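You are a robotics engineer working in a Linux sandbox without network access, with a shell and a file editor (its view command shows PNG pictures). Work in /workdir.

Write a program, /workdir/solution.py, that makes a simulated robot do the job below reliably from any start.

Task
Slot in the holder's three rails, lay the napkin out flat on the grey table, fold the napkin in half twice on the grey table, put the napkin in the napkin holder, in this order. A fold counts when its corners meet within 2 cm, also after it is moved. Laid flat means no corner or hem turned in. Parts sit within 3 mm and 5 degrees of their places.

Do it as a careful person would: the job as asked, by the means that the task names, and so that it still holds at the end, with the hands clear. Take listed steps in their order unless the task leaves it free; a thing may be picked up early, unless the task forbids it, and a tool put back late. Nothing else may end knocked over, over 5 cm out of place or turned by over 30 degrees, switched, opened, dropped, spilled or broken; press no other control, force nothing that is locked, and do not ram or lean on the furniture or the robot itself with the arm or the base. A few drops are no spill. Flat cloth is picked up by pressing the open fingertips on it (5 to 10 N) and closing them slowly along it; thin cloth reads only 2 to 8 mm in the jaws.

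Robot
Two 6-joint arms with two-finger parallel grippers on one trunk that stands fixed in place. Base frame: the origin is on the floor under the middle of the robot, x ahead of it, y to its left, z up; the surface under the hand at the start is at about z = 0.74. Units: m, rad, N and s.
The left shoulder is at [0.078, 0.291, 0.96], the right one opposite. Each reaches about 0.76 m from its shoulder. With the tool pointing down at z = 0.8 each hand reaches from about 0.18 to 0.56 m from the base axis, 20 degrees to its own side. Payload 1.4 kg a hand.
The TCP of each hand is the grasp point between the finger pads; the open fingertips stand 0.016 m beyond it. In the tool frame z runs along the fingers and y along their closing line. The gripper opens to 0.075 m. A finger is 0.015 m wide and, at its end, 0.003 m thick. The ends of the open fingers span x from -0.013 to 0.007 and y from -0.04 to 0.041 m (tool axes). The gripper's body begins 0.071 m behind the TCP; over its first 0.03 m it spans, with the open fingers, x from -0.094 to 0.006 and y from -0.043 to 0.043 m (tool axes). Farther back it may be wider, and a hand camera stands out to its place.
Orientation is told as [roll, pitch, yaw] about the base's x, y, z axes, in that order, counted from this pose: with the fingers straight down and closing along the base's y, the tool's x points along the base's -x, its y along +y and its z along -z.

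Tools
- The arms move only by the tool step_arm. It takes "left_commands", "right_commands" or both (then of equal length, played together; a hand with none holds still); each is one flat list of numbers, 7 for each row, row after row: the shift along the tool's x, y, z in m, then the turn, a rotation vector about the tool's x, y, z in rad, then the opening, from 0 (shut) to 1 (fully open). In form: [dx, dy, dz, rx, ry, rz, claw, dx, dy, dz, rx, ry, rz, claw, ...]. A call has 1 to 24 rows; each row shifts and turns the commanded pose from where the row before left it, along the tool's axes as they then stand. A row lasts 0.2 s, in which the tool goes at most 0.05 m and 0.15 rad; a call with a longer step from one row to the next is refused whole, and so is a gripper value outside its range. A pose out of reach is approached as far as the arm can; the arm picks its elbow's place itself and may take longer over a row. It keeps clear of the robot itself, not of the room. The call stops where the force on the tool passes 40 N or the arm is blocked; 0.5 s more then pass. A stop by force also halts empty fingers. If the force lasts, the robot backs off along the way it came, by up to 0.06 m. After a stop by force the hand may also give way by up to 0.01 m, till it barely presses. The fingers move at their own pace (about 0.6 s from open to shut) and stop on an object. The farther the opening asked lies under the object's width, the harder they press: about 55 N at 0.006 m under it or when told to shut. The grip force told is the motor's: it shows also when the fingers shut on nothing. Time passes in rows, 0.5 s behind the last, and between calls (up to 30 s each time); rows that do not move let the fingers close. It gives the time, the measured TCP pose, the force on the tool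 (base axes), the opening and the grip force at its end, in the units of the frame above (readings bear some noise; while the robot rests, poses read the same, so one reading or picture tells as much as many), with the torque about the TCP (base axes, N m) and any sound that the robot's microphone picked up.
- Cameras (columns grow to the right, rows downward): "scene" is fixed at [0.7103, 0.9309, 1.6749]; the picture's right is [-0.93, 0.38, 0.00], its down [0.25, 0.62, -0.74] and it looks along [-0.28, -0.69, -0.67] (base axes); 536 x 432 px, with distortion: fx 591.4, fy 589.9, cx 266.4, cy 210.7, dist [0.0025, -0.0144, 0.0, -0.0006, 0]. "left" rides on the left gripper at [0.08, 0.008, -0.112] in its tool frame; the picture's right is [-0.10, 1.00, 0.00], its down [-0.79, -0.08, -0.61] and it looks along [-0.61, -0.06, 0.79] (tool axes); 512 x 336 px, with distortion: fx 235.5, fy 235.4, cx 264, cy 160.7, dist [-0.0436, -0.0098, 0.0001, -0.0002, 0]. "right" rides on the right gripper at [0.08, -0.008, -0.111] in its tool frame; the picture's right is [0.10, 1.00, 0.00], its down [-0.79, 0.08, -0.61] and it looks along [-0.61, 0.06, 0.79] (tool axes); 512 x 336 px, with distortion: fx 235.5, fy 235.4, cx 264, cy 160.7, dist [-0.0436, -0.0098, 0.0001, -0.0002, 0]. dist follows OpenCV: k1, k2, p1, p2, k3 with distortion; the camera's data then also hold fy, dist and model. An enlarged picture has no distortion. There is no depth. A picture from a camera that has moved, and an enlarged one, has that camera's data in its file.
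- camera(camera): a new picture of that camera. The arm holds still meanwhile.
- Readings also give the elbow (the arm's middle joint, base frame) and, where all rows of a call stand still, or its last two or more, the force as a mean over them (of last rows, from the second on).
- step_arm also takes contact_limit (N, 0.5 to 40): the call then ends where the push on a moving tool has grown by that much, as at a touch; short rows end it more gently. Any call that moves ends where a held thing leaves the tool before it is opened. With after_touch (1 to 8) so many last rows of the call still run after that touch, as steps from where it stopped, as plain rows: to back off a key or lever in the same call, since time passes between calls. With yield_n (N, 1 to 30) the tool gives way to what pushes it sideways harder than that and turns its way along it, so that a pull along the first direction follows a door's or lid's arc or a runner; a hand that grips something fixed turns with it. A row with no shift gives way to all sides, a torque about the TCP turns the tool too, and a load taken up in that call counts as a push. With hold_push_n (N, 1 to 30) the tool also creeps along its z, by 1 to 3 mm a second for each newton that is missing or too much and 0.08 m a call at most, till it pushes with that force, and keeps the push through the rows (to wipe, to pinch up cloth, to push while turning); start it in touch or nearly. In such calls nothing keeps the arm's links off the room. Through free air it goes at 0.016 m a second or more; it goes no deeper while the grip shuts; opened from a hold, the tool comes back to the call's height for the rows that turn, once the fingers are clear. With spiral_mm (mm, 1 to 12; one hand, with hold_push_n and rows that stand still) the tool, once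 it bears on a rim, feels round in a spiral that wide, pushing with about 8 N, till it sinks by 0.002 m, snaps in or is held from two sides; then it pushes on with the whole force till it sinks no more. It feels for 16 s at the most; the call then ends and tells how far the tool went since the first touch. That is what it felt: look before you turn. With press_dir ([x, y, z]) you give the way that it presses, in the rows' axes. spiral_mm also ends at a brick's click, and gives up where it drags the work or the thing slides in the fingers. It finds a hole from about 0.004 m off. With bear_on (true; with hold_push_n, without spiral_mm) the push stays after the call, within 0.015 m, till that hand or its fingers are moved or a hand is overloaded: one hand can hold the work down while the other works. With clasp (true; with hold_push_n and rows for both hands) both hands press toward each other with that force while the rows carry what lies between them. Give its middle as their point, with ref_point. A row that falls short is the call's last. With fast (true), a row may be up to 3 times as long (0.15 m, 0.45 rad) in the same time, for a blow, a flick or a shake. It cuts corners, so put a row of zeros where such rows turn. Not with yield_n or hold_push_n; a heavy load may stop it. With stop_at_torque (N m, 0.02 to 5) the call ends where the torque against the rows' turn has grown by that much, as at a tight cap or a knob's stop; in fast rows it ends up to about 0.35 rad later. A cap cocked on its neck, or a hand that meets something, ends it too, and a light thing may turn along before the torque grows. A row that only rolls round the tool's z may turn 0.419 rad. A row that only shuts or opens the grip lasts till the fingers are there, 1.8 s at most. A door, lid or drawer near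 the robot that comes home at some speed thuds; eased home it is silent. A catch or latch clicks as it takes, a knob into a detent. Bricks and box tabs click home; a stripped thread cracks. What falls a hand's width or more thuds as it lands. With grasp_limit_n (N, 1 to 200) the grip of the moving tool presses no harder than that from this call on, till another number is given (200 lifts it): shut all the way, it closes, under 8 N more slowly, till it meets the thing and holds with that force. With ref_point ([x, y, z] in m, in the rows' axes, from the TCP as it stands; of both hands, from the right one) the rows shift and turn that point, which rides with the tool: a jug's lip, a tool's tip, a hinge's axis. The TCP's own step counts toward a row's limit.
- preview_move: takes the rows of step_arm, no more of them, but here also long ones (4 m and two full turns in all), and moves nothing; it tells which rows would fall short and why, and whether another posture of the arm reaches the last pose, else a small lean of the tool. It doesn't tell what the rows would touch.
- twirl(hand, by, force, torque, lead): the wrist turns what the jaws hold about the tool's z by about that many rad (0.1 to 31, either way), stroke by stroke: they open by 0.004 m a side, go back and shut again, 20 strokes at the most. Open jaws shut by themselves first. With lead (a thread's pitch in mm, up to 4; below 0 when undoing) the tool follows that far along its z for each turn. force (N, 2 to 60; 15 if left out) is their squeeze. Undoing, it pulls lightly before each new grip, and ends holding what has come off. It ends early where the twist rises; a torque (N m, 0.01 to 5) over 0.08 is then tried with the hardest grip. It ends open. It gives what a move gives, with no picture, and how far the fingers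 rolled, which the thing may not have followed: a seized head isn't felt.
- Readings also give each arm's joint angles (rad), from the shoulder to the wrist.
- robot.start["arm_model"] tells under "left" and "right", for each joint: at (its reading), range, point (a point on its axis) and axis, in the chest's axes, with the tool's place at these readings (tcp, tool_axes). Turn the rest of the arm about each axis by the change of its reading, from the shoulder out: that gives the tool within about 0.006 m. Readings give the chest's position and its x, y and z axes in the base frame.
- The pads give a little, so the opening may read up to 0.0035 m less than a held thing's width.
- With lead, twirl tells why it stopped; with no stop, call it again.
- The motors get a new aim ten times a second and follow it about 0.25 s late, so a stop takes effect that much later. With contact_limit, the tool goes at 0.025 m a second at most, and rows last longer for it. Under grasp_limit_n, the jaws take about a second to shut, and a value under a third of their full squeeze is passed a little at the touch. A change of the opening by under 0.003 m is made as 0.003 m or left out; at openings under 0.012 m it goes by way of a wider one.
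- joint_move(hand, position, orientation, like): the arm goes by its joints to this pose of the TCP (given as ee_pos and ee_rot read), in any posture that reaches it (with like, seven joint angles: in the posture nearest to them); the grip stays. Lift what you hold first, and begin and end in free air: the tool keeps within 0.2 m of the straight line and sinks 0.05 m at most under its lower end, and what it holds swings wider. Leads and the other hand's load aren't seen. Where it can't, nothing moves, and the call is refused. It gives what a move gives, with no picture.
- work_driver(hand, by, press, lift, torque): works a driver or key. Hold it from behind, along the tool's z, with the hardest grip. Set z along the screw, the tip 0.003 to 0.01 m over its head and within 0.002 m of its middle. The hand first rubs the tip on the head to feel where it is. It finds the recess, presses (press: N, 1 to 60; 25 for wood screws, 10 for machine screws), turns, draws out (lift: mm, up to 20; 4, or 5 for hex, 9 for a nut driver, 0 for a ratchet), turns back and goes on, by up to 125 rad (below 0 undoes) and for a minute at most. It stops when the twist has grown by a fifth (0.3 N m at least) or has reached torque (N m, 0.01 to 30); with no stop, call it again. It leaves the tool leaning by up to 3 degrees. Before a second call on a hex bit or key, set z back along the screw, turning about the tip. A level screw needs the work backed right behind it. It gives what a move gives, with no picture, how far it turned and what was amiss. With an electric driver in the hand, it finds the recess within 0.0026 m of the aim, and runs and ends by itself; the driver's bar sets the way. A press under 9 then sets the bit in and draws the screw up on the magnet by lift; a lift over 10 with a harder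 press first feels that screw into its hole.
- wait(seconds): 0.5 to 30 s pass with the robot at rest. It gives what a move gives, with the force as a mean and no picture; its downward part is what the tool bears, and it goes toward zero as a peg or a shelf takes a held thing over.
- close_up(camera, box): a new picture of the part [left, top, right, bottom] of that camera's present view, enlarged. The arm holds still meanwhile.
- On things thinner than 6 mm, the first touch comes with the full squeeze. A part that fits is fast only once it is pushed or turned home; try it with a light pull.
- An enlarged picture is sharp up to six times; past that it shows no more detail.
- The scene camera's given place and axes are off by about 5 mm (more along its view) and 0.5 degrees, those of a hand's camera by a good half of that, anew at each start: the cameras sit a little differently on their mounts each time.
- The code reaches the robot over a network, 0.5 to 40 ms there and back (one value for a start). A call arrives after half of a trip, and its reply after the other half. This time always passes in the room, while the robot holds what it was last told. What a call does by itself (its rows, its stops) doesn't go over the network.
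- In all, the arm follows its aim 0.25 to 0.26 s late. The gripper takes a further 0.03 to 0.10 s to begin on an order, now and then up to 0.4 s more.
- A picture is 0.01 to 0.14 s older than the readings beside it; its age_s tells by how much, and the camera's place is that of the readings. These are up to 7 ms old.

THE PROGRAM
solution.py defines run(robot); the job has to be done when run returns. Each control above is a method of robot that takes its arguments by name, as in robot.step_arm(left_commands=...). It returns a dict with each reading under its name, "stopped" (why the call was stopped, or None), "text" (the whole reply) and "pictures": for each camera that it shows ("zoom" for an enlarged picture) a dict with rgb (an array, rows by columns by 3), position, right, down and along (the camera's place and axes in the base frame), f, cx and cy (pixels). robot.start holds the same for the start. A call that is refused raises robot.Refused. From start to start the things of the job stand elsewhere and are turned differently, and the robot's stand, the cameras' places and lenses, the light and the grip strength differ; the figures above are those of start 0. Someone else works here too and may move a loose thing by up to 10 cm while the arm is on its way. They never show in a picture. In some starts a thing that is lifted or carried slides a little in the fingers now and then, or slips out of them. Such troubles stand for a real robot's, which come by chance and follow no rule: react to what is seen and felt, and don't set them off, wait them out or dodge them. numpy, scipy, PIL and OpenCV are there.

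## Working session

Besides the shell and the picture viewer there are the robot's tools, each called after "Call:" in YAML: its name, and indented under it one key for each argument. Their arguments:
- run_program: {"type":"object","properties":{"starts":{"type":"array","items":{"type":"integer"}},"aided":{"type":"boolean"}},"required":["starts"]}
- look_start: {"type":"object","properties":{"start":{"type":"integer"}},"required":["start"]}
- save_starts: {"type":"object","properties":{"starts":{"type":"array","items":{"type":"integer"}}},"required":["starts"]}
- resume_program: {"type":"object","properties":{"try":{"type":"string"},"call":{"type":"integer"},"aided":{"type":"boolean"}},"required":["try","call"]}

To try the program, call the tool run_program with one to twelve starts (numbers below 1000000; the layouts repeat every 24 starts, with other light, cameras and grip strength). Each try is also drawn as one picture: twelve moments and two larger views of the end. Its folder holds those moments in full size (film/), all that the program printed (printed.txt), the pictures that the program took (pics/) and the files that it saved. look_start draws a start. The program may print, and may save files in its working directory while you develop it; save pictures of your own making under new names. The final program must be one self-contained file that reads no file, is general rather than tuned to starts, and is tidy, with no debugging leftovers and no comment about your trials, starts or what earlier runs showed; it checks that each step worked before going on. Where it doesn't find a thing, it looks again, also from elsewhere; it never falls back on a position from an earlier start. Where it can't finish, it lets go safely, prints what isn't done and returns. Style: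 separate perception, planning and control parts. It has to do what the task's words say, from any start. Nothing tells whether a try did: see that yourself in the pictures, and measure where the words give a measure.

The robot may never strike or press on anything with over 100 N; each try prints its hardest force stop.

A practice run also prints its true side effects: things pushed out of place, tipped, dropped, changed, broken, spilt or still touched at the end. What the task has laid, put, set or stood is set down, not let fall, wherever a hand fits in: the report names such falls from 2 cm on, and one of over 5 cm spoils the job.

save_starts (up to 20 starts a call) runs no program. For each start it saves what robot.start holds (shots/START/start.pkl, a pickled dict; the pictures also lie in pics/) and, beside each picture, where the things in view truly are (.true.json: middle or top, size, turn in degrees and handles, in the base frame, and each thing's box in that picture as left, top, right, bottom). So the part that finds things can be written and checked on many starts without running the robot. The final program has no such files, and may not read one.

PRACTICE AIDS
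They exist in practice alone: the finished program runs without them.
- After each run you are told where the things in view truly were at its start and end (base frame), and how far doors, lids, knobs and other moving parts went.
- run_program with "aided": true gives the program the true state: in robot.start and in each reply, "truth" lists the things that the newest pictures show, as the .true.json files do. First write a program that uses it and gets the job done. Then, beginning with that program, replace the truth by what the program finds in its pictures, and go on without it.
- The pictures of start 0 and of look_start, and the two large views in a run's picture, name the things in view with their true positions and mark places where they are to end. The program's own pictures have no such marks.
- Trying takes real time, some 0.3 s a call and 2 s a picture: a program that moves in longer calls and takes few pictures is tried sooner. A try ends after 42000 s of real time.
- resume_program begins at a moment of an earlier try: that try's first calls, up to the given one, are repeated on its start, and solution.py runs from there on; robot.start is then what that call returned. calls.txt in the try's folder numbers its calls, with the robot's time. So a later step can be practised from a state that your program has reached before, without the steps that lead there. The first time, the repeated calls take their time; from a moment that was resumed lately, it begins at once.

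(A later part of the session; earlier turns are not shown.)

```bash
cd /workdir && cat parts/p60* parts/p70*
```

```text
# =============================================================================
# Control: the arms
# =============================================================================

class Halt(Exception):
    """A step that cannot be finished."""


class Arm:
    """One arm's readings and commands.

    goal is where the tool is meant to be. The pose that the robot is told, aim, leads it by
    what the joints' friction takes, and by what a wanted push on the work takes."""

    BEHIND = np.array([-10, -27, -13, -16, -15, -18]) * 1e-3
    AHEAD = np.array([10, 20, 15, 13, 15, 18]) * 1e-3
    PLAY = np.array([3.2, 1.1, 0.0, 1.6, 2.5, 3.7]) * 1e-3
    STIFFNESS = np.array([80.0, 80.0, 80.0, 10.0, 10.0, 10.0])

    def __init__(self, name, start):
        self.name, self.side = name, 1 if name == "left" else -1
        chest = Pose(start["chest position"], np.array(start["chest axes"]).T)
        self.told = self.chain = Chain(start["arm_model"][name], chest)
        tool = Pose(start[name + "_ee_pos"], Rotation.from_euler("xyz", start[name + "_ee_rot"]).as_matrix() @ FINGERS_DOWN)
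        self.told_mount = self.mount = tool.inverse() @ View(start["pictures"][name]).pose
        self.opening, self.lead = JAW_TRAVEL, np.zeros(6)
        self.read(start)
        self.restart()

    def read(self, reply):
        self.motors = np.array(reply[self.name + "_joint angles"])[Chain.MOVING]
        self.width = reply[self.name + "_gripper_width"]
        self.squeeze = reply[self.name + "_gripper_force"]

    def read_camera(self, camera):
        """Takes the joint angles from the pose that is told with a picture."""
        tool, slopes = self.told.jacobian(self.motors)
        error = tool.error_to(camera @ self.told_mount.inverse())
        self.motors = self.motors + np.linalg.lstsq(slopes, error, rcond=1e-3)[0]

    def calibrate(self, offsets, mount):
        self.chain = self.told.offset_by(offsets)
        self.mount = self.told_mount.turned(mount[3:]).shifted(mount[:3])
        self.goal = self.chain.forward(self.goal_q)

    @property
    def q(self):
        return self.motors - self.PLAY * np.clip(self.lead / self.AHEAD, -1, 1)

    @property
    def pose(self):
        return self.chain.forward(self.q)

    def restart(self):
        """Takes the command to lie where the arm is."""
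        self.aim_q, self.lead, self.push = self.motors, np.zeros(6), np.zeros(3)
        self.stay()

    def stay(self):
        """Makes the place that the arm has got to its goal."""
        self.goal_q, self.goal = self.q, self.pose

    def advance(self, q, push):
        """Moves the goal on to these joint angles, and gives the aim that brings the arm there."""
        self.lead = np.clip(self.lead + 5 * (q - self.goal_q), self.BEHIND, self.AHEAD)
        (self.goal, slopes), self.goal_q, self.push = self.chain.jacobian(q), q, push
        return q + self.lead + slopes[:3].T @ push / self.STIFFNESS

    def stand_free(self):
        """Takes in that the arm stands in free air: the robot's command lies no farther off than friction allows."""
        self.aim_q = self.q + np.clip(self.aim_q - self.q, 1.6 * self.BEHIND, 1.6 * self.AHEAD)

    def trim(self):
        """The aim that takes out what is left of the error in free air."""
        error = self.goal_q - self.q
        lag = np.clip(self.aim_q - self.q, 1.6 * self.BEHIND, 1.6 * self.AHEAD)
        lead = np.where(error > 0, np.maximum(lag, 0.8 * self.AHEAD), np.minimum(lag, 0.8 * self.BEHIND))
        self.lead = np.where(np.abs(error) > 0.0015, lead, lag - error)
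        return self.goal_q + self.lead

    @property
    def tip(self):
        return self.pose @ FINGERTIP

    @property
    def miss(self):
        return self.goal @ FINGERTIP - self.tip


class Way:
    """A waypoint: the tool's pose, the jaws' opening and the force to push with. None keeps the pose or opening."""

    def __init__(self, pose=None, opening=None, push=(0.0, 0.0, 0.0), swing=False):
        self.pose, self.opening, self.push, self.swing = pose, opening, np.array(push, float), swing


class Rig:
    """The robot's arms and cameras."""

    def __init__(self, robot):
        self.robot = robot
        self.arms = {name: Arm(name, robot.start) for name in HANDS}
        self.left, self.right = self.arms["left"], self.arms["right"]
        self.grey = {name: View(picture).grey for name, picture in robot.start["pictures"].items()}
        self.scene = View(robot.start["pictures"]["scene"])
        self.reply = robot.start

    def other(self, arm):
        return self.left if arm is self.right else self.right

    def read(self, reply):
        self.reply = reply
        for arm in self.arms.values():
            arm.read(reply)

    def look(self, camera, box=None):
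        if box is None:
            reply = self.robot.camera(camera=camera)
        else:
            reply = self.robot.close_up(camera=camera, box=[int(v) for v in box])
        picture = reply["pictures"][camera if box is None else "zoom"]
        view = View(picture, self.grey[camera])
        if camera in self.arms:
            arm = self.arms[camera]
            arm.read_camera(view.pose)
            view.pose = arm.pose @ arm.mount
            view.mark_fingers(arm.pose, arm.width)
        for arm in self.arms.values():
            if arm.name != camera:
                view.mark_balls(arm.chain.body(arm.q))
        record(self, camera, picture, reply, view)  #DEV
        return view

    def zoom(self, point, reach):
        """An enlarged picture from the scene camera of the level square that reaches so far round the point."""
        pixels = self.scene.project(point + reach * np.array([[x, y, 0.0] for x in (-1, 1) for y in (-1, 1)]))
        low = np.clip(pixels.min(axis=0), 0, self.scene.size - 41)
        return self.look("scene", np.r_[low, np.clip(pixels.max(axis=0), low + 40, self.scene.size - 1)])

    def move(self, *legs, speed=0.035, settle=0.0, free=True, **options):
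        """Runs legs, each a dict from arm to Way, the arms in step. speed is in metres a row.

        With settle, it corrects the end till it is that near. A move in free air that falls short
        is tried once more. Tells whether it ran to its end."""
        tracks = {arm: [] for arm in self.arms.values() if any(arm in leg for leg in legs)}
        for number, leg in enumerate(legs):
            count = max(self.rows_for(arm, way, speed) for arm, way in leg.items())
            parts = np.arange(1, count + 1) / count
            if number == len(legs) - 1 and count > 1:
                parts = np.r_[parts[:-1], 1 - 0.3 / count, 1.0]
            for arm, track in tracks.items():
                track += self.track(arm, leg.get(arm, Way(push=arm.push)), parts)
        ends = {arm: Way(arm.goal, arm.opening) for arm in tracks}
        done = self.play(tracks, **options)
        if free and not done and not self.reply["stopped"]:
            done = self.move(ends, speed=speed, free=False)
        if done and settle:
            self.settle(list(tracks), settle)
        return done

    def go(self, arm, pose=None, opening=None, push=(0.0, 0.0, 0.0), swing=False, **options):
        return self.move({arm: Way(pose, opening, push, swing)}, **options)

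    def settle(self, arms, within, tries=3):
        for _ in range(tries):
            off = [arm for arm in arms if norm(arm.miss) > within or arm.goal.gap(arm.pose)[1] > 8 * within]
            if not off:
                return
            self.play({arm: [(arm.trim(), arm.opening)] for arm in off})

    @staticmethod
    def rows_for(arm, way, speed):
        q = arm.goal_q if way.pose is None else arm.chain.solve(way.pose, None if way.swing else arm.goal_q)[0]
        shift, turn = arm.goal.gap(arm.chain.forward(q))
        turn = max(turn, np.abs(q - arm.goal_q).max() * (1.0 if way.swing else 0.5))
        jaws = 0.0 if way.opening is None else abs(way.opening - arm.opening)
        return int(np.ceil(max(shift / speed, turn / min(0.13, 6 * speed), norm(way.push - arm.push) / 4,
                               jaws / speed if speed < 0.01 else 0.0, 0.5)))

    @staticmethod
    def track(arm, way, parts):
        """The aims and openings of one leg: straight, or by the joints if it is a swing."""
        begin, begin_q, push, opening = arm.goal, arm.goal_q, arm.push, arm.opening
        end = begin if way.pose is None else way.pose
        end_q = arm.chain.solve(end)[0] if way.swing else None
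        arm.opening = opening if way.opening is None else float(np.clip(way.opening, 0, JAW_TRAVEL))
        rows = []
        for part in parts:
            if way.swing:
                q = begin_q + part * (end_q - begin_q)
            else:
                q = arm.chain.solve(begin.toward(end, part), arm.goal_q)[0]
                if part == 1 and norm(arm.chain.forward(q) @ FINGERTIP - end @ FINGERTIP) > .004: log('UNREACHED', arm.name, end.p, arm.chain.forward(q).gap(end))  #DEV
            rows.append((arm.advance(q, push + part * (way.push - push)), opening + part * (arm.opening - opening)))
        return rows

    def play(self, tracks, **options):
        """Sends tracks of (aim, opening) as rows that keep to the robot's limits."""
        rows = {arm: [] for arm in tracks}
        last = {arm: arm.aim_q for arm in tracks}
        for aims in zip(*tracks.values()):
            gaps = [arm.told.forward(last[arm]).gap(arm.told.forward(q)) for arm, (q, _) in zip(tracks, aims)]
            count = int(np.ceil(max(max(shift / 0.047, turn / 0.143, 0.5) for shift, turn in gaps)))
            for arm, (q, opening) in zip(tracks, aims):
                for before, after in zip(np.linspace(last[arm], q, count + 1), np.linspace(last[arm], q, count + 1)[1:]):
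                    step = arm.told.forward(before).inverse() @ arm.told.forward(after)
                    rows[arm].append((after, [*step.p, *rotvec(step.R), opening / JAW_TRAVEL]))
                last[arm] = q
        for first in range(0, len(next(iter(rows.values()))), 24):
            chunks = {arm: rows[arm][first:first + 24] for arm in rows}
            self.read(self.robot.step_arm(**{arm.name + "_commands": [float(v) for _, row in chunk for v in row]
                                             for arm, chunk in chunks.items()}, **options))
            for arm, chunk in chunks.items():
                arm.aim_q = chunk[-1][0]
            trace(self, chunks)  #DEV
            if self.reply["stopped"]:
                for arm in chunks:
                    arm.restart()
                return False
            short = [arm for arm in chunks if arm.name + " hand out of reach" in self.reply["text"]]
            if short:
                for arm in chunks:
                    self.resync(arm)
                return False
        return True

    def resync(self, arm):
        """Sets the robot's command to where the arm is, after rows that fell short."""
        arm.restart()
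        try:
            self.read(self.robot.joint_move(hand=arm.name, position=self.reply[arm.name + "_ee_pos"],
                                            orientation=self.reply[arm.name + "_ee_rot"],
                                            like=self.reply[arm.name + "_joint angles"]))
            log('  RESYNC', arm.name, ((arm.aim_q - arm.motors) * 1000).round(), self.reply['time_s'], self.reply['text'][:200] if self.reply['stopped'] else '')  #DEV
        except self.robot.Refused:
            log('  RESYNC refused')  #DEV
            arm.stay()


# =============================================================================
# The job: looking round
# =============================================================================

class Bench:
    """The robot at the table: gets about, looks, and keeps track of the holder."""

    TRAVEL_Z = TABLE_Z + 0.11

    def __init__(self, robot):
        self.rig = Rig(robot)
        self.arms = list(self.rig.arms.values())
        self.calibration = None
        self.slotted = []

    @property
    def holder(self):
        return self.calibration.holder

    @property
    def keep_out(self):
        """The part of the table's plan beyond the holder, where other pink things stand."""
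        return TABLE_CHART.points(TABLE_Z)[..., 1] > self.holder.p[1] + BASE_HALF

    def travel(self, goals, opening=None, settle=0.0):
        """Takes the arms to these poses, rising clear of the table first and keeping clear of each other."""
        rise = {arm: Way(arm.goal.shifted((self.TRAVEL_Z - arm.tip[2]) * UP)) for arm in goals
                if arm.tip[2] < self.TRAVEL_Z - 0.03}
        joints = {arm: arm.chain.solve(rise[arm].pose, arm.goal_q)[0] if arm in rise else arm.goal_q for arm in self.arms}
        singly = [{arm: pose} for arm, pose in goals.items()]
        aside = {arm: rest_pose(arm) for arm in self.arms if arm in goals or arm.tip[2] > self.TRAVEL_Z - 0.03 and arm.opening > 0}
        routes = [[goals], singly, singly[::-1]] + [[{arm: pose}, goals] for arm, pose in aside.items()] + [[aside, goals]]
        best = (-np.inf, None)
        for route in routes:
            gap = route_clearance(joints, [{arm: arm.chain.solve(pose)[0] for arm, pose in stage.items()} for stage in route])
            best = (gap, route) if gap > best[0] + 0.003 else best
            if gap > 0.025:
                break
        if best[0] < .025 or best[1] is not routes[0]: log(f'  ROUTE gap {best[0]:.3f}', [[a.name for a in s] for s in best[1]])  #DEV
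        swings = [{arm: Way(pose, opening if arm in goals else None, swing=True) for arm, pose in stage.items()} for stage in best[1]]
        self.rig.move(*([rise] if rise else []), *swings, speed=0.04)
        for arm in goals:
            arm.stand_free()
        if settle:
            self.rig.settle(list(goals), settle)

    def rest(self, arms):
        away = {arm: rest_pose(arm) for arm in arms if norm(rest_pose(arm).p - arm.pose.p) > 0.03}
        if away:
            self.travel(away)

    def sight_holder(self, arm, view, anew=False):
        """Measures the holder in a hand's picture; anew, it may have been moved. Gives its pose in that picture, or None."""
        guess, score = spot_holder(view, self.holder)
        if score < 0.1:
            return None
        seen, agree, spread = fit_holder(view, guess, np.r_[[0.02] * 3, [0.08] * 3],
                                         rails=[guess @ place for place in self.slotted], pearls=PEARLS if anew else ())
        log(f'  holder {arm.name} score {score:.2f} agree {agree}', len(DEBUG.get('pearls', ())))  #DEV
        if agree < (50 if anew else 90):
            return None
        if anew:
            self.calibration.forget_holder(seen)
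        self.calibration.add_holder(arm, view, seen, spread)
        return seen

    def look_at_holder(self, arm, yaw=0.0):
        """Finds the holder again. Gives a picture of the whole of it, and its pose in that picture."""
        for turn in yaw + np.array([0.0, 0.0, 0.3, -0.3, 0.6]):
            pose = view_pose(arm, self.holder.p - 0.04 * direction(turn), turn, 0.36, 0.55)
            if pose is not None:
                self.travel({arm: pose}, JAW_TRAVEL)
                view, before = self.rig.look(arm.name), self.holder
                seen = self.sight_holder(arm, view, anew=True)
                if seen is not None and norm(self.holder.p - before.p) < 0.025:
                    return view, seen
        raise Halt("the holder was lost from sight")

    def find_holder(self):
        """Finds the holder, and learns from pictures of it where the hands truly are."""
        DEV['tag'] = 'cal'  #DEV
        self.rest(self.arms)
        holder, score = max((spot_holder(self.rig.look(camera)) for camera in ("scene",) + HANDS), key=lambda s: s[1])
        if score < 0.15:
            raise Halt("the holder was not found")
        self.calibration = Calibration(self.arms, holder)
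        for arm in (self.rig.right, self.rig.left):
            views = []
            for turn, height in ((0.0, 0.36), (1.3, 0.34), (0.7, 0.25), (-0.7, 0.25), (-1.4, 0.34)):
                pose = view_pose(arm, self.holder.p, heading(outward(arm, self.holder.p)) + turn * arm.side, height)
                if pose is not None:
                    self.travel({arm: pose})
                    views.append(self.rig.look(arm.name))
                    self.sight_holder(arm, views[-1])
            self.calibration.add_fingertips(arm, views)
            if arm is self.rig.right:
                self.rest([arm])
        log('CAL', (self.calibration.state * 1000).round(0))  #DEV

    def check_sheet(self, near, half):
        """The napkin as a sheet, if it lies as a rectangle of these half sizes; else None."""
        self.rest(self.arms)
        DEV['tag'] = 'z-check'  #DEV
        layers = np.prod(SPREAD / half)
        found = measure_sheet(Sight(self.rig.zoom(near, 1.5 * half[0]), near[2] + 0.004 * layers - 0.003), half, self.keep_out)
        napkin_truth(f'check{layers:.0f}')  #DEV
        if found is None:
            return None
        sheet, faults = found
        log('SHEET', (sheet.frame.p[:2] * 1000).round(), round(sheet.frame.yaw, 2), (sheet.half * 2000).round(), 'corners', (faults[:4] * 1000).round(), 'rim', np.sort(faults[4:][np.isfinite(faults[4:])] * 1000)[::-1][:5].round(), 'unseen', np.isnan(faults).sum())  #DEV
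        if 'judge' in DEV: return sheet if DEV['judge'](self, sheet, layers) else None  #DEV
        slack = 0.01 if layers == 1 else 0.02
        return sheet if np.abs(sheet.half - half).max() < slack / 2 + 0.001 and not (faults > slack).any() else None

    def survey(self, near):
        """Looks at the napkin from both sides, and again where part of it was not seen."""
        rig, sights, napkin = self.rig, [], None
        goals = {arm: view_pose(arm, near + [0.0, 0.1 * arm.side, 0.0], -arm.side * np.pi / 2, 0.36, 0.5)
                 for arm in self.arms}
        for _ in range(5):
            goals = {arm: pose for arm, pose in goals.items() if pose is not None}
            if not goals:
                break
            self.travel(goals, JAW_TRAVEL)
            sights += [Sight(rig.look(arm.name)) for arm in goals]
            napkin = Napkin(sights, self.keep_out)
            if not napkin.found or len(napkin.unseen) < 40:
                break
            gap = napkin.unseen[np.linalg.norm(napkin.unseen - napkin.unseen.mean(axis=0), axis=1).argmin()]
            arm = rig.left if gap[1] > 0.05 else rig.right
            self.rest([rig.other(arm)])
            goals = {arm: view_pose(arm, gap, heading(outward(arm, gap)), 0.35)}
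        return napkin
```

```bash
cd /workdir && cat parts/p76*
```

```text
# =============================================================================
# The job: the rails
# =============================================================================

class RailFitter:
    """Takes the rails from the table with the left hand and slots them into the holder."""

    ON_TABLE = np.array([0.015, 0.01, 0.002, 0.005, 0.005, 0.05])
    IN_HAND = np.array([0.008, 0.002, 0.001, 0.003, 0.005, 0.005])
    HOLDER_NEAR = np.array([0.008, 0.008, 0.002, 0.008, 0.008, 0.015])
    PITCH = 0.14

    def __init__(self, bench):
        self.bench, self.rig, self.arm = bench, bench.rig, bench.rig.left
        self.views, self.others = [], []

    def fit_all(self):
        for _ in range(14):
            empty = self.inspect()
            if not empty:
                return
            rail, half = self.find_loose()
            self.others = [other for other in self.others if not same_rail(rail, other)]
            if half is LYING_HALF:
                self.stand_up(rail)
            elif self.pick(rail, RAIL_GRIP, RAIL_HALF):
                if self.on_holder(rail):
                    self.set_down(self.arm)
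                else:
                    self.insert(empty[0])
        raise Halt("the rails are not all slotted in")

    def on_holder(self, rail):
        return np.abs(self.bench.holder.inverse() @ rail.p)[:2].max() < BASE_HALF + 0.008

    def inspect(self):
        """Looks at the holder. Gives the slots that hold no rail."""
        DEV['tag'] = 'inspect'  #DEV
        sights = [self.bench.look_at_holder(self.arm, yaw) for yaw in (-1.45, 0.0)]
        self.views = [view for view, _ in sights]
        self.bench.slotted = [slot.place for slot in SLOTS if all(is_seated(view, seen @ slot.place) for view, seen in sights)]
        log('INSPECT', *[(np.array([rail_offsets(view, seen @ slot.place) for slot in SLOTS]) * 1000).round(1).tolist() for view, seen in sights], 'seated', len(self.bench.slotted), 'TRUE', rails_truth())  #DEV
        return [slot for slot in SLOTS if slot.place not in self.bench.slotted]

    def rails_in(self, view, half, on_holder):
        """Scores and poses of the rails that show on the holder or on the table, other than those that are slotted in."""
        holder = self.bench.holder
        floor = TABLE_Z + on_holder * (BASE_TOP + 0.005 * (half is RAIL_HALF))
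        return [(score, rail) for score, rail in spot_rails(view, holder.p - [0.1, 0.0, 0.0], floor, half)
                if self.on_holder(rail) == on_holder
                and not any(hidden_by(holder @ place, RAIL_HALF + 0.012, view.pose.p, rail.p[None] + half * UP)[0]
                            for place in self.bench.slotted)
                and (half is LYING_HALF or fit_rail(view, rail, self.ON_TABLE) is not None)]

    def find_loose(self):
        """The rail to take next, and its half sizes as it stands or lies. Those that are astray come first."""
        bench, arm = self.bench, self.arm
        strays, doubted = [rail for view in self.views for _, rail in self.rails_in(view, RAIL_HALF, True)], []
        for shift in ((-0.2, 0.06, 0.0), (-0.2, -0.1, 0.0), (-0.1, -0.22, 0.0), (0.02, -0.1, 0.0), (-0.12, 0.18, 0.0)):
            DEV['tag'] = 'rails'  #DEV
            pose = view_pose(arm, bench.holder.p + shift, -np.pi / 2, 0.33, 0.45)
            if pose is None:
                continue
            bench.travel({arm: pose}, JAW_TRAVEL)
            self.views.append(self.rig.look(arm.name))
            self.others = [rail for _, rail in self.rails_in(self.views[-1], RAIL_HALF, False)]
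            log('RAILS', [(r.p[:2].round(3).tolist(), round(np.degrees(r.yaw))) for r in self.others], 'strays', len(strays))  #DEV
            lying = []
            if len(self.others) + len(bench.slotted) < len(SLOTS):
                lying = sorted((sighting for view in self.views for on_holder in (True, False)
                                for sighting in self.rails_in(view, LYING_HALF, on_holder)), key=lambda sighting: -sighting[0])
                log('LYING', [(r.p[:2].round(3).tolist(), round(np.degrees(r.yaw)), round(float(s), 2)) for s, r in lying])  #DEV
            for rail in strays + [rail for _, rail in lying[:4]] + sorted(self.others, key=lambda rail: -rail.p[0]):
                if not any(same_rail(rail, other) for other in doubted):
                    found = self.examine(rail)
                    if found is not None:
                        return found
                    doubted.append(rail)
        raise Halt("a rail was not found")

    def examine(self, rail):
        """Looks down along a rail that was spotted. Gives its pose and half sizes, or None if there is none to take."""
        arm = self.arm
        DEV['tag'] = 'examine'  #DEV
        yaws = sorted((wrap(rail.yaw), wrap(rail.yaw + np.pi)), key=lambda yaw: abs(yaw + 0.3))
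        poses = (view_pose(arm, np.maximum(rail.p, [NEAREST_X + 0.01, -1, 0]), yaw, 0.3, 0.35) for yaw in yaws)
        pose = next((pose for pose in poses if pose is not None), None)
        if pose is None:
            return None
        self.bench.travel({arm: pose}, JAW_TRAVEL)
        self.views.append(self.rig.look(arm.name))
        found = [(score, seen, half) for half in (RAIL_HALF, LYING_HALF) for on_holder in (True, False)
                 for score, seen in self.rails_in(self.views[-1], half, on_holder) if same_rail(rail, seen) and score > 0.62]
        log('  EXAMINE', rail.p[:2].round(3), [(r.p[:2].round(3).tolist(), round(np.degrees(r.yaw)), round(float(s), 2), 'lying' * (h is LYING_HALF)) for s, r, h in found])  #DEV
        return max(found, key=lambda sighting: sighting[0] - 10 * abs(rail.inverse() @ sighting[1].p)[1])[1:] if found else None

    def grasp(self, arm, rail, grip, half, slack=ON_TABLE):
        """Hovers over the rail, aims by sight if it stands, and shuts the jaws on it. Tells whether they hold it."""
        rig = self.rig
        self.bench.travel({arm: backed_off(rail @ grip, 0.08)}, 3 * half[1] + 0.01)
        for back in (0.025, 0.0):
            DEV['tag'] = 'aim'  #DEV
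            if half is RAIL_HALF:
                seen = fit_rail(rig.look(arm.name), rail, slack, half, (14, 6, 3))
                if seen is None: log('  aim: none', DEBUG.get('rail', [0] * 3)[2])  #DEV
                if seen is None and back > 0:
                    return False
                local = rail.inverse() @ (seen or rail)
                log('  aim', (local.p * 1000).round(1), f'{np.degrees(local.yaw):.1f}')  #DEV
                rail = rail @ flat_pose(at_height(local.p, 0.0), local.yaw)
            rig.go(arm, backed_off(rail @ grip, back), speed=0.02, settle=0.002)
        rig.move({arm: Way(opening=0.0)}, {arm: Way()})
        return arm.width > 1.2 * half[1]

    def pick(self, rail, grip, half):
        """Takes the rail and lifts it over the holder's posts. Tells whether the hand holds it."""
        arm = self.arm
        plan = rail_grasp(arm, rail, grip)
        if plan is None or not self.grasp(arm, *plan, half):
            return False
        self.rig.move({arm: Way(arm.goal.shifted(0.015 * UP))}, {arm: Way(arm.goal.shifted(0.062 * UP))}, speed=0.02)
        if arm.width < 1.2 * half[1]: log('  LOST', arm.width)  #DEV
        return arm.width > 1.2 * half[1]

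    def set_down(self, arm):
        """Stands the rail that the arm holds on a bare patch of the table."""
        rig = self.rig
        place = bare_place(self.views, self.bench.holder, self.others, [arm, self.arm])
        if place is None:
            raise Halt("there is no room to stand a rail on the table")
        log('SET DOWN', place.p, place.yaw)  #DEV
        self.bench.travel({arm: backed_off(place @ RAIL_GRIP, 0.07)})
        rig.move({arm: Way(backed_off(place @ RAIL_GRIP, 0.02))}, {arm: Way(backed_off(place @ RAIL_GRIP, -0.004), push=-2 * UP)},
                 speed=0.01, free=False)
        self.release(arm)

    def release(self, arm, opening=0.021, nudge=None):
        """Opens the jaws and draws them off. On the way, a fingertip tips a leaning rail upright along nudge."""
        arm.stay()
        self.rig.move({arm: Way(opening=opening)}, {arm: Way()}, speed=0.008, free=False)
        if nudge is not None:
            raised = backed_off(arm.goal, 0.008)
            pushed = raised.turned(0.08 * np.cross(nudge, UP), raised @ FINGERTIP).shifted(0.011 * nudge)
            self.rig.move({arm: Way(raised)}, {arm: Way(pushed)}, {arm: Way()}, speed=0.004, free=False)
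        self.rig.move({arm: Way(backed_off(arm.goal, 0.02))}, {arm: Way(backed_off(arm.goal, 0.07))}, speed=0.02)

    def stand_up(self, rail):
        """Takes a rail that lies on its side, and hands it to the right hand, which stands it upright."""
        giver, taker = self.arm, self.rig.right
        grip = next((grip for grip in LYING_GRIPS if rail_grasp(giver, rail, grip)), None)
        if grip is None or not self.pick(rail, grip, LYING_HALF):
            return
        offer = tip_pose([0.42, 0.03, TABLE_Z + 0.09], tool_axes(0.0, (0.0, -np.pi / 4)))
        self.bench.travel({giver: offer @ LYING_GRIPS[0].inverse() @ grip}, settle=0.002)
        held = giver.pose @ grip.inverse()
        held = held.turned(-np.sign(held.R[2, 1]) * np.pi / 2 * held.R[:, 0])
        if giver.width > 0.015 and self.grasp(taker, held, RAIL_GRIP, RAIL_HALF, self.ON_TABLE * [0, 1, 1, 1, 1, 1]):
            self.release(giver, 0.04)
            self.bench.rest([giver])
            self.set_down(taker)
        elif giver.width > 0.015:
            self.bench.rest([taker])
            self.set_down(giver)
        self.bench.rest([taker])

    def sight(self, slot, hold):
        """From close over the slot: the tool's pose in the held rail's axes, and the holder's pose. None for one not seen."""
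        bench, arm = self.bench, self.arm
        view = self.rig.look(arm.name)
        rail = fit_rail(view, arm.pose @ Pose([hold.p[0], *RAIL_GRIP.p[1:]], RAIL_GRIP.R).inverse(), self.IN_HAND)
        rails = [rail or arm.pose @ hold.inverse()] + [bench.holder @ place for place in bench.slotted]
        seen, agree, _ = fit_holder(view, bench.holder, self.HOLDER_NEAR, (7, 4, 2), rails, [slot.pearl])
        log('  hold', 'not seen' if rail is None else (((rail.inverse() @ arm.pose).p - RAIL_GRIP.p) * 1000).round(1), f'w {arm.width} holder', slot.name, f'agree {agree}', (bench.holder.error_to(seen) * 1000).round(1)); rail_truth(rails[0], seen)  #DEV
        return rail and rail.inverse() @ arm.pose, seen if agree >= 20 else None

    def insert(self, slot):
        """Tips the held rail into the slot's mouth, one end after the other, and lets it slide down.

        Where that goes wrong, it stands the rail on the table again."""
        bench, rig, arm = self.bench, self.rig, self.arm
        hold, holder, sighted = RAIL_GRIP, bench.holder, [False, False]
        roll = slot.entry_roll(arm, holder, hold)
        side = np.sign(roll)

        def way(*where, push=(0.0, 0.0, 0.0)):
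            return {arm: Way(holder @ slot.rail_at(*where) @ hold, push=(holder @ slot.place).R @ (np.array(push) * [1, side, 1]))}

        def astray(height):
            rail = (holder @ slot.place).inverse() @ arm.pose @ hold.inverse()
            log('  STATE', slot.name, height, (rail.p * 1000).round(1), np.degrees(rotvec(rail.R)).round(1), rig.reply['left_wrist_force'], arm.width)  #DEV
            return abs(rail.p[1]) + RAIL_HALF[0] * abs(rail.yaw) > 0.009 or rail.p[2] > height

        above = way(roll, self.PITCH, -0.003, 0.0, 0.036, -0.003)
        yaws = [tool_yaw(pose) for pose in (arm.goal, above[arm].pose)]
        if np.ptp(yaws) > 2:
            rig.go(arm, carry_pose((arm.tip + above[arm].pose @ FINGERTIP) / 2 + 0.01 * UP, np.mean(yaws)), speed=0.03)
        rig.move(above, speed=0.03)
        for height in (0.018, 0.016):
            DEV['tag'] = 'over'  #DEV
            if arm.width < 0.007:
                log('  LOST', arm.width)  #DEV
                return
            seen = self.sight(slot, hold)
            hold, holder, sighted = seen[0] or hold, seen[1] or holder, np.logical_or(sighted, [part is not None for part in seen])
            rig.move(way(roll, self.PITCH, -0.006, 0.0, height, -0.003), speed=0.012, settle=0.0013)
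        if all(sighted):
            rig.move(way(roll, self.PITCH, -0.006, 0.0, 0.010, -0.003),
                     way(roll, self.PITCH, 0.001, 0.0, 0.001, -0.003, push=(1, 0, 0)),
                     way(roll, self.PITCH, 0.002, 0.001, -0.004, -0.005, push=(1.5, 0, -1)),
                     way(roll, self.PITCH, 0.003, 0.008, -0.006, -0.014, push=(2, 2, -1)), speed=0.004, free=False)
            rig.move(way(roll, -0.005, 0.004, 0.007, -0.006, -0.011, push=(2, 0.5, -1)), speed=0.004, free=False)
            rig.move(way(roll, -0.015, 0.002, 0.008, -0.007, 0.007, push=(0.5, 1.5, -2)), speed=0.003, free=False)
            DEV['tag'] = 'wedged'  #DEV
            seen = self.sight(slot, hold)
            hold, holder = seen[0] or hold, seen[1] or holder
            upright = slot.reached(arm, holder, hold, 0.04 * side, -0.01)
            if not astray(0.024):
                if upright:
                    rig.move(way(0.02 * side, -0.01, 0.001, 0.008, -0.008, 0.002, push=(0, 1, -3)),
                             way(0.02 * side, 0.0, 0.0, 0.006, -0.0195, push=(0, 0, -4)), speed=0.005, free=False)
                if not upright or not astray(0.011):
                    self.release(arm, nudge=None if upright else -side * (holder @ slot.place).R[:, 1])
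                    bench.slotted.append(slot.place)
                    return
        arm.stay()
        rig.go(arm, arm.goal.shifted(0.05 * UP), speed=0.012)
        self.set_down(arm)
```

```bash
cd /workdir && cat parts/p30* parts/p32* parts/p44*
```

```text
# =============================================================================
# Perception: the napkin
# =============================================================================

TABLE_CHART = Chart((0.1, -0.75), (0.9, 0.5), 0.002)


class Corner:
    """A tip of the napkin's outline. flaw is small where it looks like one of its own corners, lying flat."""

    def __init__(self, point, inward, hems, flaw):
        self.point, self.inward, self.hems, self.flaw = point, inward, hems, flaw


class Sight:
    """What one picture shows of purple cloth, drawn on the table's plan."""

    def __init__(self, view, z=TABLE_Z + 0.001):
        self.view, self.z = view, z
        points = TABLE_CHART.points(z)
        pixels = view.project(points)
        ahead = (points - view.pose.p) @ view.pose.R[:, 2] > 0.6 * np.linalg.norm(points - view.pose.p, axis=-1)
        self.known = ahead & view.shows(pixels, 2) & (view.sample(view.fingers, pixels) == 0)
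        self.distance = np.where(self.known, np.linalg.norm(points - view.pose.p, axis=-1), np.inf)
        self.purple = view.sample(view.purple, pixels) * self.known
        self.light = view.sample(view.light, pixels)
        strong = self.purple[self.purple > 0.18]
        self.level = 0.5 * np.median(strong) if strong.size else 0.18
        cloth = cv2.morphologyEx((self.purple > self.level).astype(np.uint8), cv2.MORPH_OPEN, np.ones((2, 2), np.uint8))
        self.cloth = ndimage.binary_fill_holes(cloth)

    def outline(self, region):
        """Points 1.5 mm apart round the cloth that lies in the region, and which of them are truly seen."""
        labels = ndimage.label(self.cloth)[0]
        counts = np.bincount(labels[region & self.cloth], minlength=1)
        if counts.max() < 100:
            return np.zeros((0, 3)), np.zeros(0, bool)
        piece = labels == counts.argmax()
        near = ndimage.binary_dilation(piece, iterations=2)
        shade = np.where(ndimage.binary_erosion(piece), 2 * self.level, self.purple * near).astype(np.float32)
        fine = cv2.resize(shade, None, fx=3, fy=3, interpolation=cv2.INTER_LINEAR) > self.level
        ring = max(cv2.findContours(fine.astype(np.uint8), cv2.RETR_EXTERNAL, cv2.CHAIN_APPROX_NONE)[0], key=len)
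        ring = ndimage.gaussian_filter1d((ring[:, 0, ::-1] - 1) / 3, 2, axis=0, mode="wrap")
        if cv2.contourArea(ring.astype(np.float32), True) < 0:
            ring = ring[::-1]
        run = np.r_[0, np.cumsum(np.linalg.norm(np.diff(ring, axis=0), axis=1))] * TABLE_CHART.cell
        ring = np.stack([np.interp(np.arange(0, run[-1], 0.0015), run, ring[:, i]) for i in (0, 1)], axis=1)
        seen = ndimage.binary_erosion(self.known, iterations=2)[tuple(np.round(ring).astype(int).T)]
        return TABLE_CHART.point(ring, self.z), seen

    def corners(self, region):
        points, seen = self.outline(region)
        if len(points) < 60:
            return []
        back, on = np.roll(points, 13, axis=0) - points, np.roll(points, -13, axis=0) - points
        angles = np.arctan2(np.cross(on, back)[:, 2], (on * back).sum(axis=1)) % (2 * np.pi)
        tips = (angles == ndimage.minimum_filter1d(angles, 17, mode="wrap")) & (angles < np.radians(152))
        return [self.corner_at(points, i) for i in np.flatnonzero(tips)
                if seen.take(np.arange(i - 12, i + 13), mode="wrap").all()]

    def corner_at(self, points, index):
        """Fits the two hems that meet at this point of the outline."""
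        hems, wobble = [], 0.0
        for sign in (1, -1):
            hem = points.take(index + sign * np.arange(3, 19), axis=0, mode="wrap")
            _, spread, axes = np.linalg.svd(hem - hem.mean(axis=0))
            hems.append((hem.mean(axis=0), axes[0] * np.sign(axes[0] @ (hem[-1] - hem[0]))))
            wobble += spread[1] / 4
        (first, one), (second, two) = hems
        angle, inward = np.arccos(np.clip(one @ two, -1, 1)), unit(one + two)
        meet = first + one * np.linalg.lstsq(np.c_[one, -two], second - first, rcond=None)[0][0]
        blunt = norm(meet - points[index])
        point = meet if blunt < 0.005 else points[index]
        wedge = np.array([point + a * one + b * two for a in np.linspace(0.005, 0.03, 7) for b in np.linspace(0.005, 0.03, 7)])
        shading = ndimage.map_coordinates(self.light, TABLE_CHART.index(wedge).T, order=1).std()
        flaws = np.array([(angle - np.pi / 2) / 0.2, wobble / 0.001, blunt / 0.003, shading / 0.06])
        corner = Corner(point, inward, (one, two), norm(flaws))
        corner.flaws = flaws  #DEV
        return corner


class Napkin:
    """The napkin as several pictures show it together. found is False if none does."""

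    def __init__(self, sights, keep_out=None):
        self.sights = sights
        nearest = np.argmin([sight.distance for sight in sights], axis=0)
        known = np.any([sight.known for sight in sights], axis=0)
        cloth = np.take_along_axis(np.array([sight.cloth for sight in sights]), nearest[None], axis=0)[0]
        labels = ndimage.label(cloth if keep_out is None else cloth & ~keep_out)[0]
        counts = np.bincount(labels[labels > 0], minlength=1)
        self.found = counts.max() * TABLE_CHART.cell ** 2 > 0.004
        if not self.found:
            return
        self.mask = ndimage.binary_fill_holes(labels == counts.argmax())
        self.points = TABLE_CHART.point(np.argwhere(self.mask), TABLE_Z)
        self.centre, self.area = self.points.mean(axis=0), len(self.points) * TABLE_CHART.cell ** 2
        self.unseen = TABLE_CHART.point(np.argwhere(ndimage.binary_dilation(self.mask, iterations=6) & ~known & ~self.mask),
                                        TABLE_Z)
        self.corners = []
        for corner in sorted((c for sight in sights for c in sight.corners(self.mask)), key=lambda c: c.flaw):
            if all(norm(corner.point - other.point) > 0.025 for other in self.corners):
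                self.corners.append(corner)


class Sheet:
    """The napkin lying as a rectangle: frame is its middle, half its half sizes."""

    RIM = np.array([point for s in np.linspace(-1, 1, 12, endpoint=False) for point in ((s, -1), (1, s), (-s, 1), (-1, -s))])

    def __init__(self, frame, half):
        self.frame, self.half = frame, np.array(half, float)

    @classmethod
    def around(cls, napkin, half):
        """The rectangle of these half sizes, the longer one first, that covers the napkin best."""
        box = cv2.boxPoints(cv2.minAreaRect(napkin.points[:, :2].astype(np.float32)))
        longer = max(box[1] - box[0], box[2] - box[1], key=norm)
        period = np.pi / 2 if half[0] == half[1] else np.pi
        return cls(flat_pose(at_height(box.mean(axis=0), TABLE_Z), wrap(heading(longer), period)), half)

    def at(self, u, v):
        """The point at these parts of the half sizes."""
        return self.frame @ [u * self.half[0], v * self.half[1], 0.0]

    def outline_in(self, sight):
        local = self.frame.inverse() @ TABLE_CHART.points(TABLE_Z)
        points, seen = sight.outline((np.abs(local[..., :2]) < self.half + 0.02).all(axis=-1))
        return points[seen]

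    def fitted(self, points, give=0.004):
        """The rectangle that fits outline points best. Its half sizes may give by about so much."""
        sheet = self
        for scale in (0.02, 0.01, 0.005, 0.003, 0.003):
            local = (sheet.frame.inverse() @ points)[:, :2]
            axis = (np.abs(local) - sheet.half).argmax(axis=1)
            normal = np.eye(2)[axis] * np.sign(local)
            errors = (local * normal).sum(axis=1) - sheet.half[axis]
            slopes = np.c_[normal, local[:, 0] * normal[:, 1] - local[:, 1] * normal[:, 0], np.abs(normal)]
            weights = 1 / (1 + (errors / scale) ** 2) / 0.01 ** 2
            firm = 1 / np.square([0.03, 0.03, 0.3, give, give])
            step = np.linalg.solve(slopes.T @ (weights[:, None] * slopes) + np.diag(firm),
                                   slopes.T @ (weights * errors) + firm * np.r_[0, 0, 0, self.half - sheet.half])
            sheet = Sheet(sheet.frame @ flat_pose([step[0], step[1], 0.0], step[2]), sheet.half + step[3:])
        return sheet

    def faults(self, sight, points):
        """How far the cloth's outline strays from each point of the rim; nan where the picture doesn't show."""
        rim = np.array([self.at(u, v) for u, v in self.RIM])
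        shown = ndimage.map_coordinates(ndimage.binary_erosion(sight.known, iterations=6), TABLE_CHART.index(rim).T, order=0)
        if len(points) == 0:
            return np.full(len(rim), np.nan)
        gaps = np.linalg.norm(rim[:, None, :2] - points[None, :, :2], axis=-1).min(axis=1)
        return np.where(shown, gaps, np.nan)


def measure_sheet(sight, half, keep_out):
    """The cloth in a picture as a rectangle of about these half sizes, and its rim's faults. None if there is none."""
    napkin = Napkin([sight], keep_out)
    guess = Sheet.around(napkin, half) if napkin.found else None
    points = [] if guess is None else guess.outline_in(sight)
    if len(points) < 150:
        return None
    sheet = guess.fitted(points)
    return sheet, sheet.faults(sight, points)


# =============================================================================
# Planning: where to take the napkin
# =============================================================================

class Grip:
    """A pinch of cloth next to a tip of its outline. It raises a pleat along the hem that runs toward `toward`.

    tab is how much more cloth is to stand out beyond the fingers."""

    def __init__(self, arm, corner, toward):
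        self.arm, self.corner, self.toward = arm, corner, toward
        self.opening, self.tab = 0.05, 0.0
        self.pose, self.cost = None, np.inf

    @property
    def point(self):
        return self.pose @ FINGERTIP

    @property
    def at_corner(self):
        return self.corner.flaw < 2.6

    @property
    def hem(self):
        return max(self.corner.hems, key=lambda hem: hem @ self.toward) if self.at_corner else self.toward

    def plan(self, cloth, holder, lean=0.0):
        """Finds how the hand can stand at the tip, and where. Tells whether it can."""
        self.pose, self.cost = pinch_pose(self.arm, self.corner.point + 0.03 * self.corner.inward, heading(self.hem), 1.6, holder, lean)
        return self.pose is not None and self.place(cloth, holder)

    def place(self, cloth, holder, margin=0.006):
        """Shifts the pinch to the place nearest to the tip that has both fingers on the cloth. Tells whether there is one."""
        tip, closing = self.corner.point, self.pose.R[:, 1]
        pads = np.array([side * (self.opening / 2 + self.tab) * closing + s * unit(np.cross(closing, UP))
                         for side in (-1, 1) for s in (-0.006, 0.006)])
        shifts = Chart((-0.07, -0.07), (0.07, 0.07), 0.002).points(0.0).reshape(-1, 3)
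        depth = ndimage.distance_transform_edt(cloth) * TABLE_CHART.cell
        index = TABLE_CHART.index((tip + shifts)[:, None] + pads)
        fits = ndimage.map_coordinates(depth, np.moveaxis(index, -1, 0), order=1).min(axis=1) > margin
        fits &= np.abs(holder.inverse() @ ((tip + shifts)[:, None] + pads))[..., :2].max(axis=-1).min(axis=1) > BASE_HALF + 0.012
        if not fits.any():
            return False
        point = at_height(tip + shifts[fits][np.linalg.norm(shifts[fits], axis=1).argmin()], TABLE_Z)
        pose = tip_pose(point, self.pose.R)
        if not self.arm.chain.reaches(pose):
            pose = pinch_pose(self.arm, point, tool_yaw(pose), 0.27, holder)[0]
        self.pose = self.pose if pose is None else pose
        return pose is not None


def backed_off(pose, back=0.09):
    return pose.shifted(-back * pose.R[:, 2])


def grip_choices(napkin):
    """The corner-like tips, and the outermost points all round."""
    choices = [corner for corner in napkin.corners if corner.flaw < 3.5]
    for angle in np.arange(0, 2 * np.pi, np.pi / 8):
        tip = napkin.points[(napkin.points @ direction(angle)).argmax()]
        if all(norm(tip - other.point) > 0.03 for other in choices):
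            inward = unit(napkin.points[np.linalg.norm(napkin.points - tip, axis=1) < 0.04].mean(axis=0) - tip)
            choices.append(Corner(tip, inward, (rot(0.7 * UP) @ inward, rot(-0.7 * UP) @ inward), 4.5))
    return choices


def pair_cost(one, two, shun):
    """Small for two tips that may well be the corners of one hem, with one on the left."""
    line, span = unit(two.point - one.point), norm(two.point - one.point)
    cost = 6 * max(0.0, NAPKIN_SIDE - span) + 60 * max(0.0, span - NAPKIN_SIDE - 0.03) + 0.6 * (1 + line[1])
    for corner, toward in ((one, line), (two, -line)):
        cost += np.clip(corner.flaw, 1.4, 4.5) + sum(weight for tip, weight in shun if norm(corner.point - tip) < 0.04)
        cost += 4 * (1 - max(hem @ toward for hem in corner.hems))
    return cost - 1.5 * min(np.cross(line, one.inward)[2] * np.cross(line, two.inward)[2], 0.4)


def choose_grips(napkin, left, right, holder, shun=()):
    """A grip for each hand, as likely as can be on two corners of one hem. None if there is no pair.

    shun lists tips, each with what it costs to take it."""
    choices = grip_choices(napkin)
    pairs = [(pair_cost(one, two, shun), one, two) for one in choices for two in choices
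             if norm(two.point - one.point) > 0.15 and unit(two.point - one.point)[1] < -0.1]
    best, beyond = (np.inf, None), set()
    for cost, one, two in sorted(pairs, key=lambda pair: pair[0])[:40]:
        if cost > best[0]:
            break
        grips = [Grip(left, one, unit(two.point - one.point)), Grip(right, two, unit(one.point - two.point))]
        for lean in (0.0, 0.3, 0.6):
            for grip in grips:
                if (grip.arm, grip.corner) in beyond or not grip.plan(napkin.mask, holder, lean):
                    beyond.add((grip.arm, grip.corner))
            if any((grip.arm, grip.corner) in beyond for grip in grips):
                break
            if min(clearance({grip.arm: backed_off(grip.pose, back) for grip in grips}) for back in (0.0, 0.09)) > 0.03:
                best = min(best, (cost + sum(max(0.0, grip.cost - 0.4) for grip in grips), grips), key=lambda pair: pair[0])
                break
    return best[1]


def hold_near_hem(grips):
    """Whether the grips take both corners of one hem squarely, with the napkin behind that hem."""
    return len(grips) == 2 and all(
        grip.corner.flaw < 2.2 and abs(wrap(tool_yaw(grip.pose) - heading(grip.hem))) < 0.4
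        and np.cross(grip.arm.side * grip.hem, grip.corner.inward)[2] > 0 for grip in grips)


def choose_tow(napkin, arms, holder, shun=()):
    """A grip for one hand, on the likeliest corner that it reaches, in a list that is empty if there is none."""
    def cost(corner):
        return corner.flaw + sum(weight for tip, weight in shun if norm(corner.point - tip) < 0.04)

    for corner in sorted(grip_choices(napkin), key=cost):
        for arm in sorted(arms, key=lambda arm: norm((corner.point - arm.chain.base)[:2])):
            grip = Grip(arm, corner, outward(arm, corner.point))
            if grip.plan(napkin.mask, holder):
                return [grip]
    return []


def plan_line(points, holder):
    """Poses for both hands, the left one first, that pinch up one ridge between their points. None if there are none.

    On a long ridge both cameras stand outside. On a short one the hands stand one behind the other and lean apart."""
    (left, one), (right, two) = points.items()
    yaws = {left: heading(two - one), right: heading(one - two) if norm(two - one) > 0.2 else heading(two - one)}
    choices = []
    for arm, point in points.items():
        poses = [(abs(lean), carry_pose(point, yaws[arm], lean)) for lean in np.arange(-5, 8) * 0.1]
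        choices.append([(cost, pose, arm.chain.solve(pose)[0]) for cost, pose in poses if can_pinch(arm, pose, holder)])
    pairs = sorted(((a, b) for a in choices[0] for b in choices[1]), key=lambda pair: pair[0][0] ** 2 + 2 * pair[1][0] ** 2)
    return next(({left: a[1], right: b[1]} for a, b in pairs if arms_apart({left: a[2], right: b[2]}) > 0.03), None)
```

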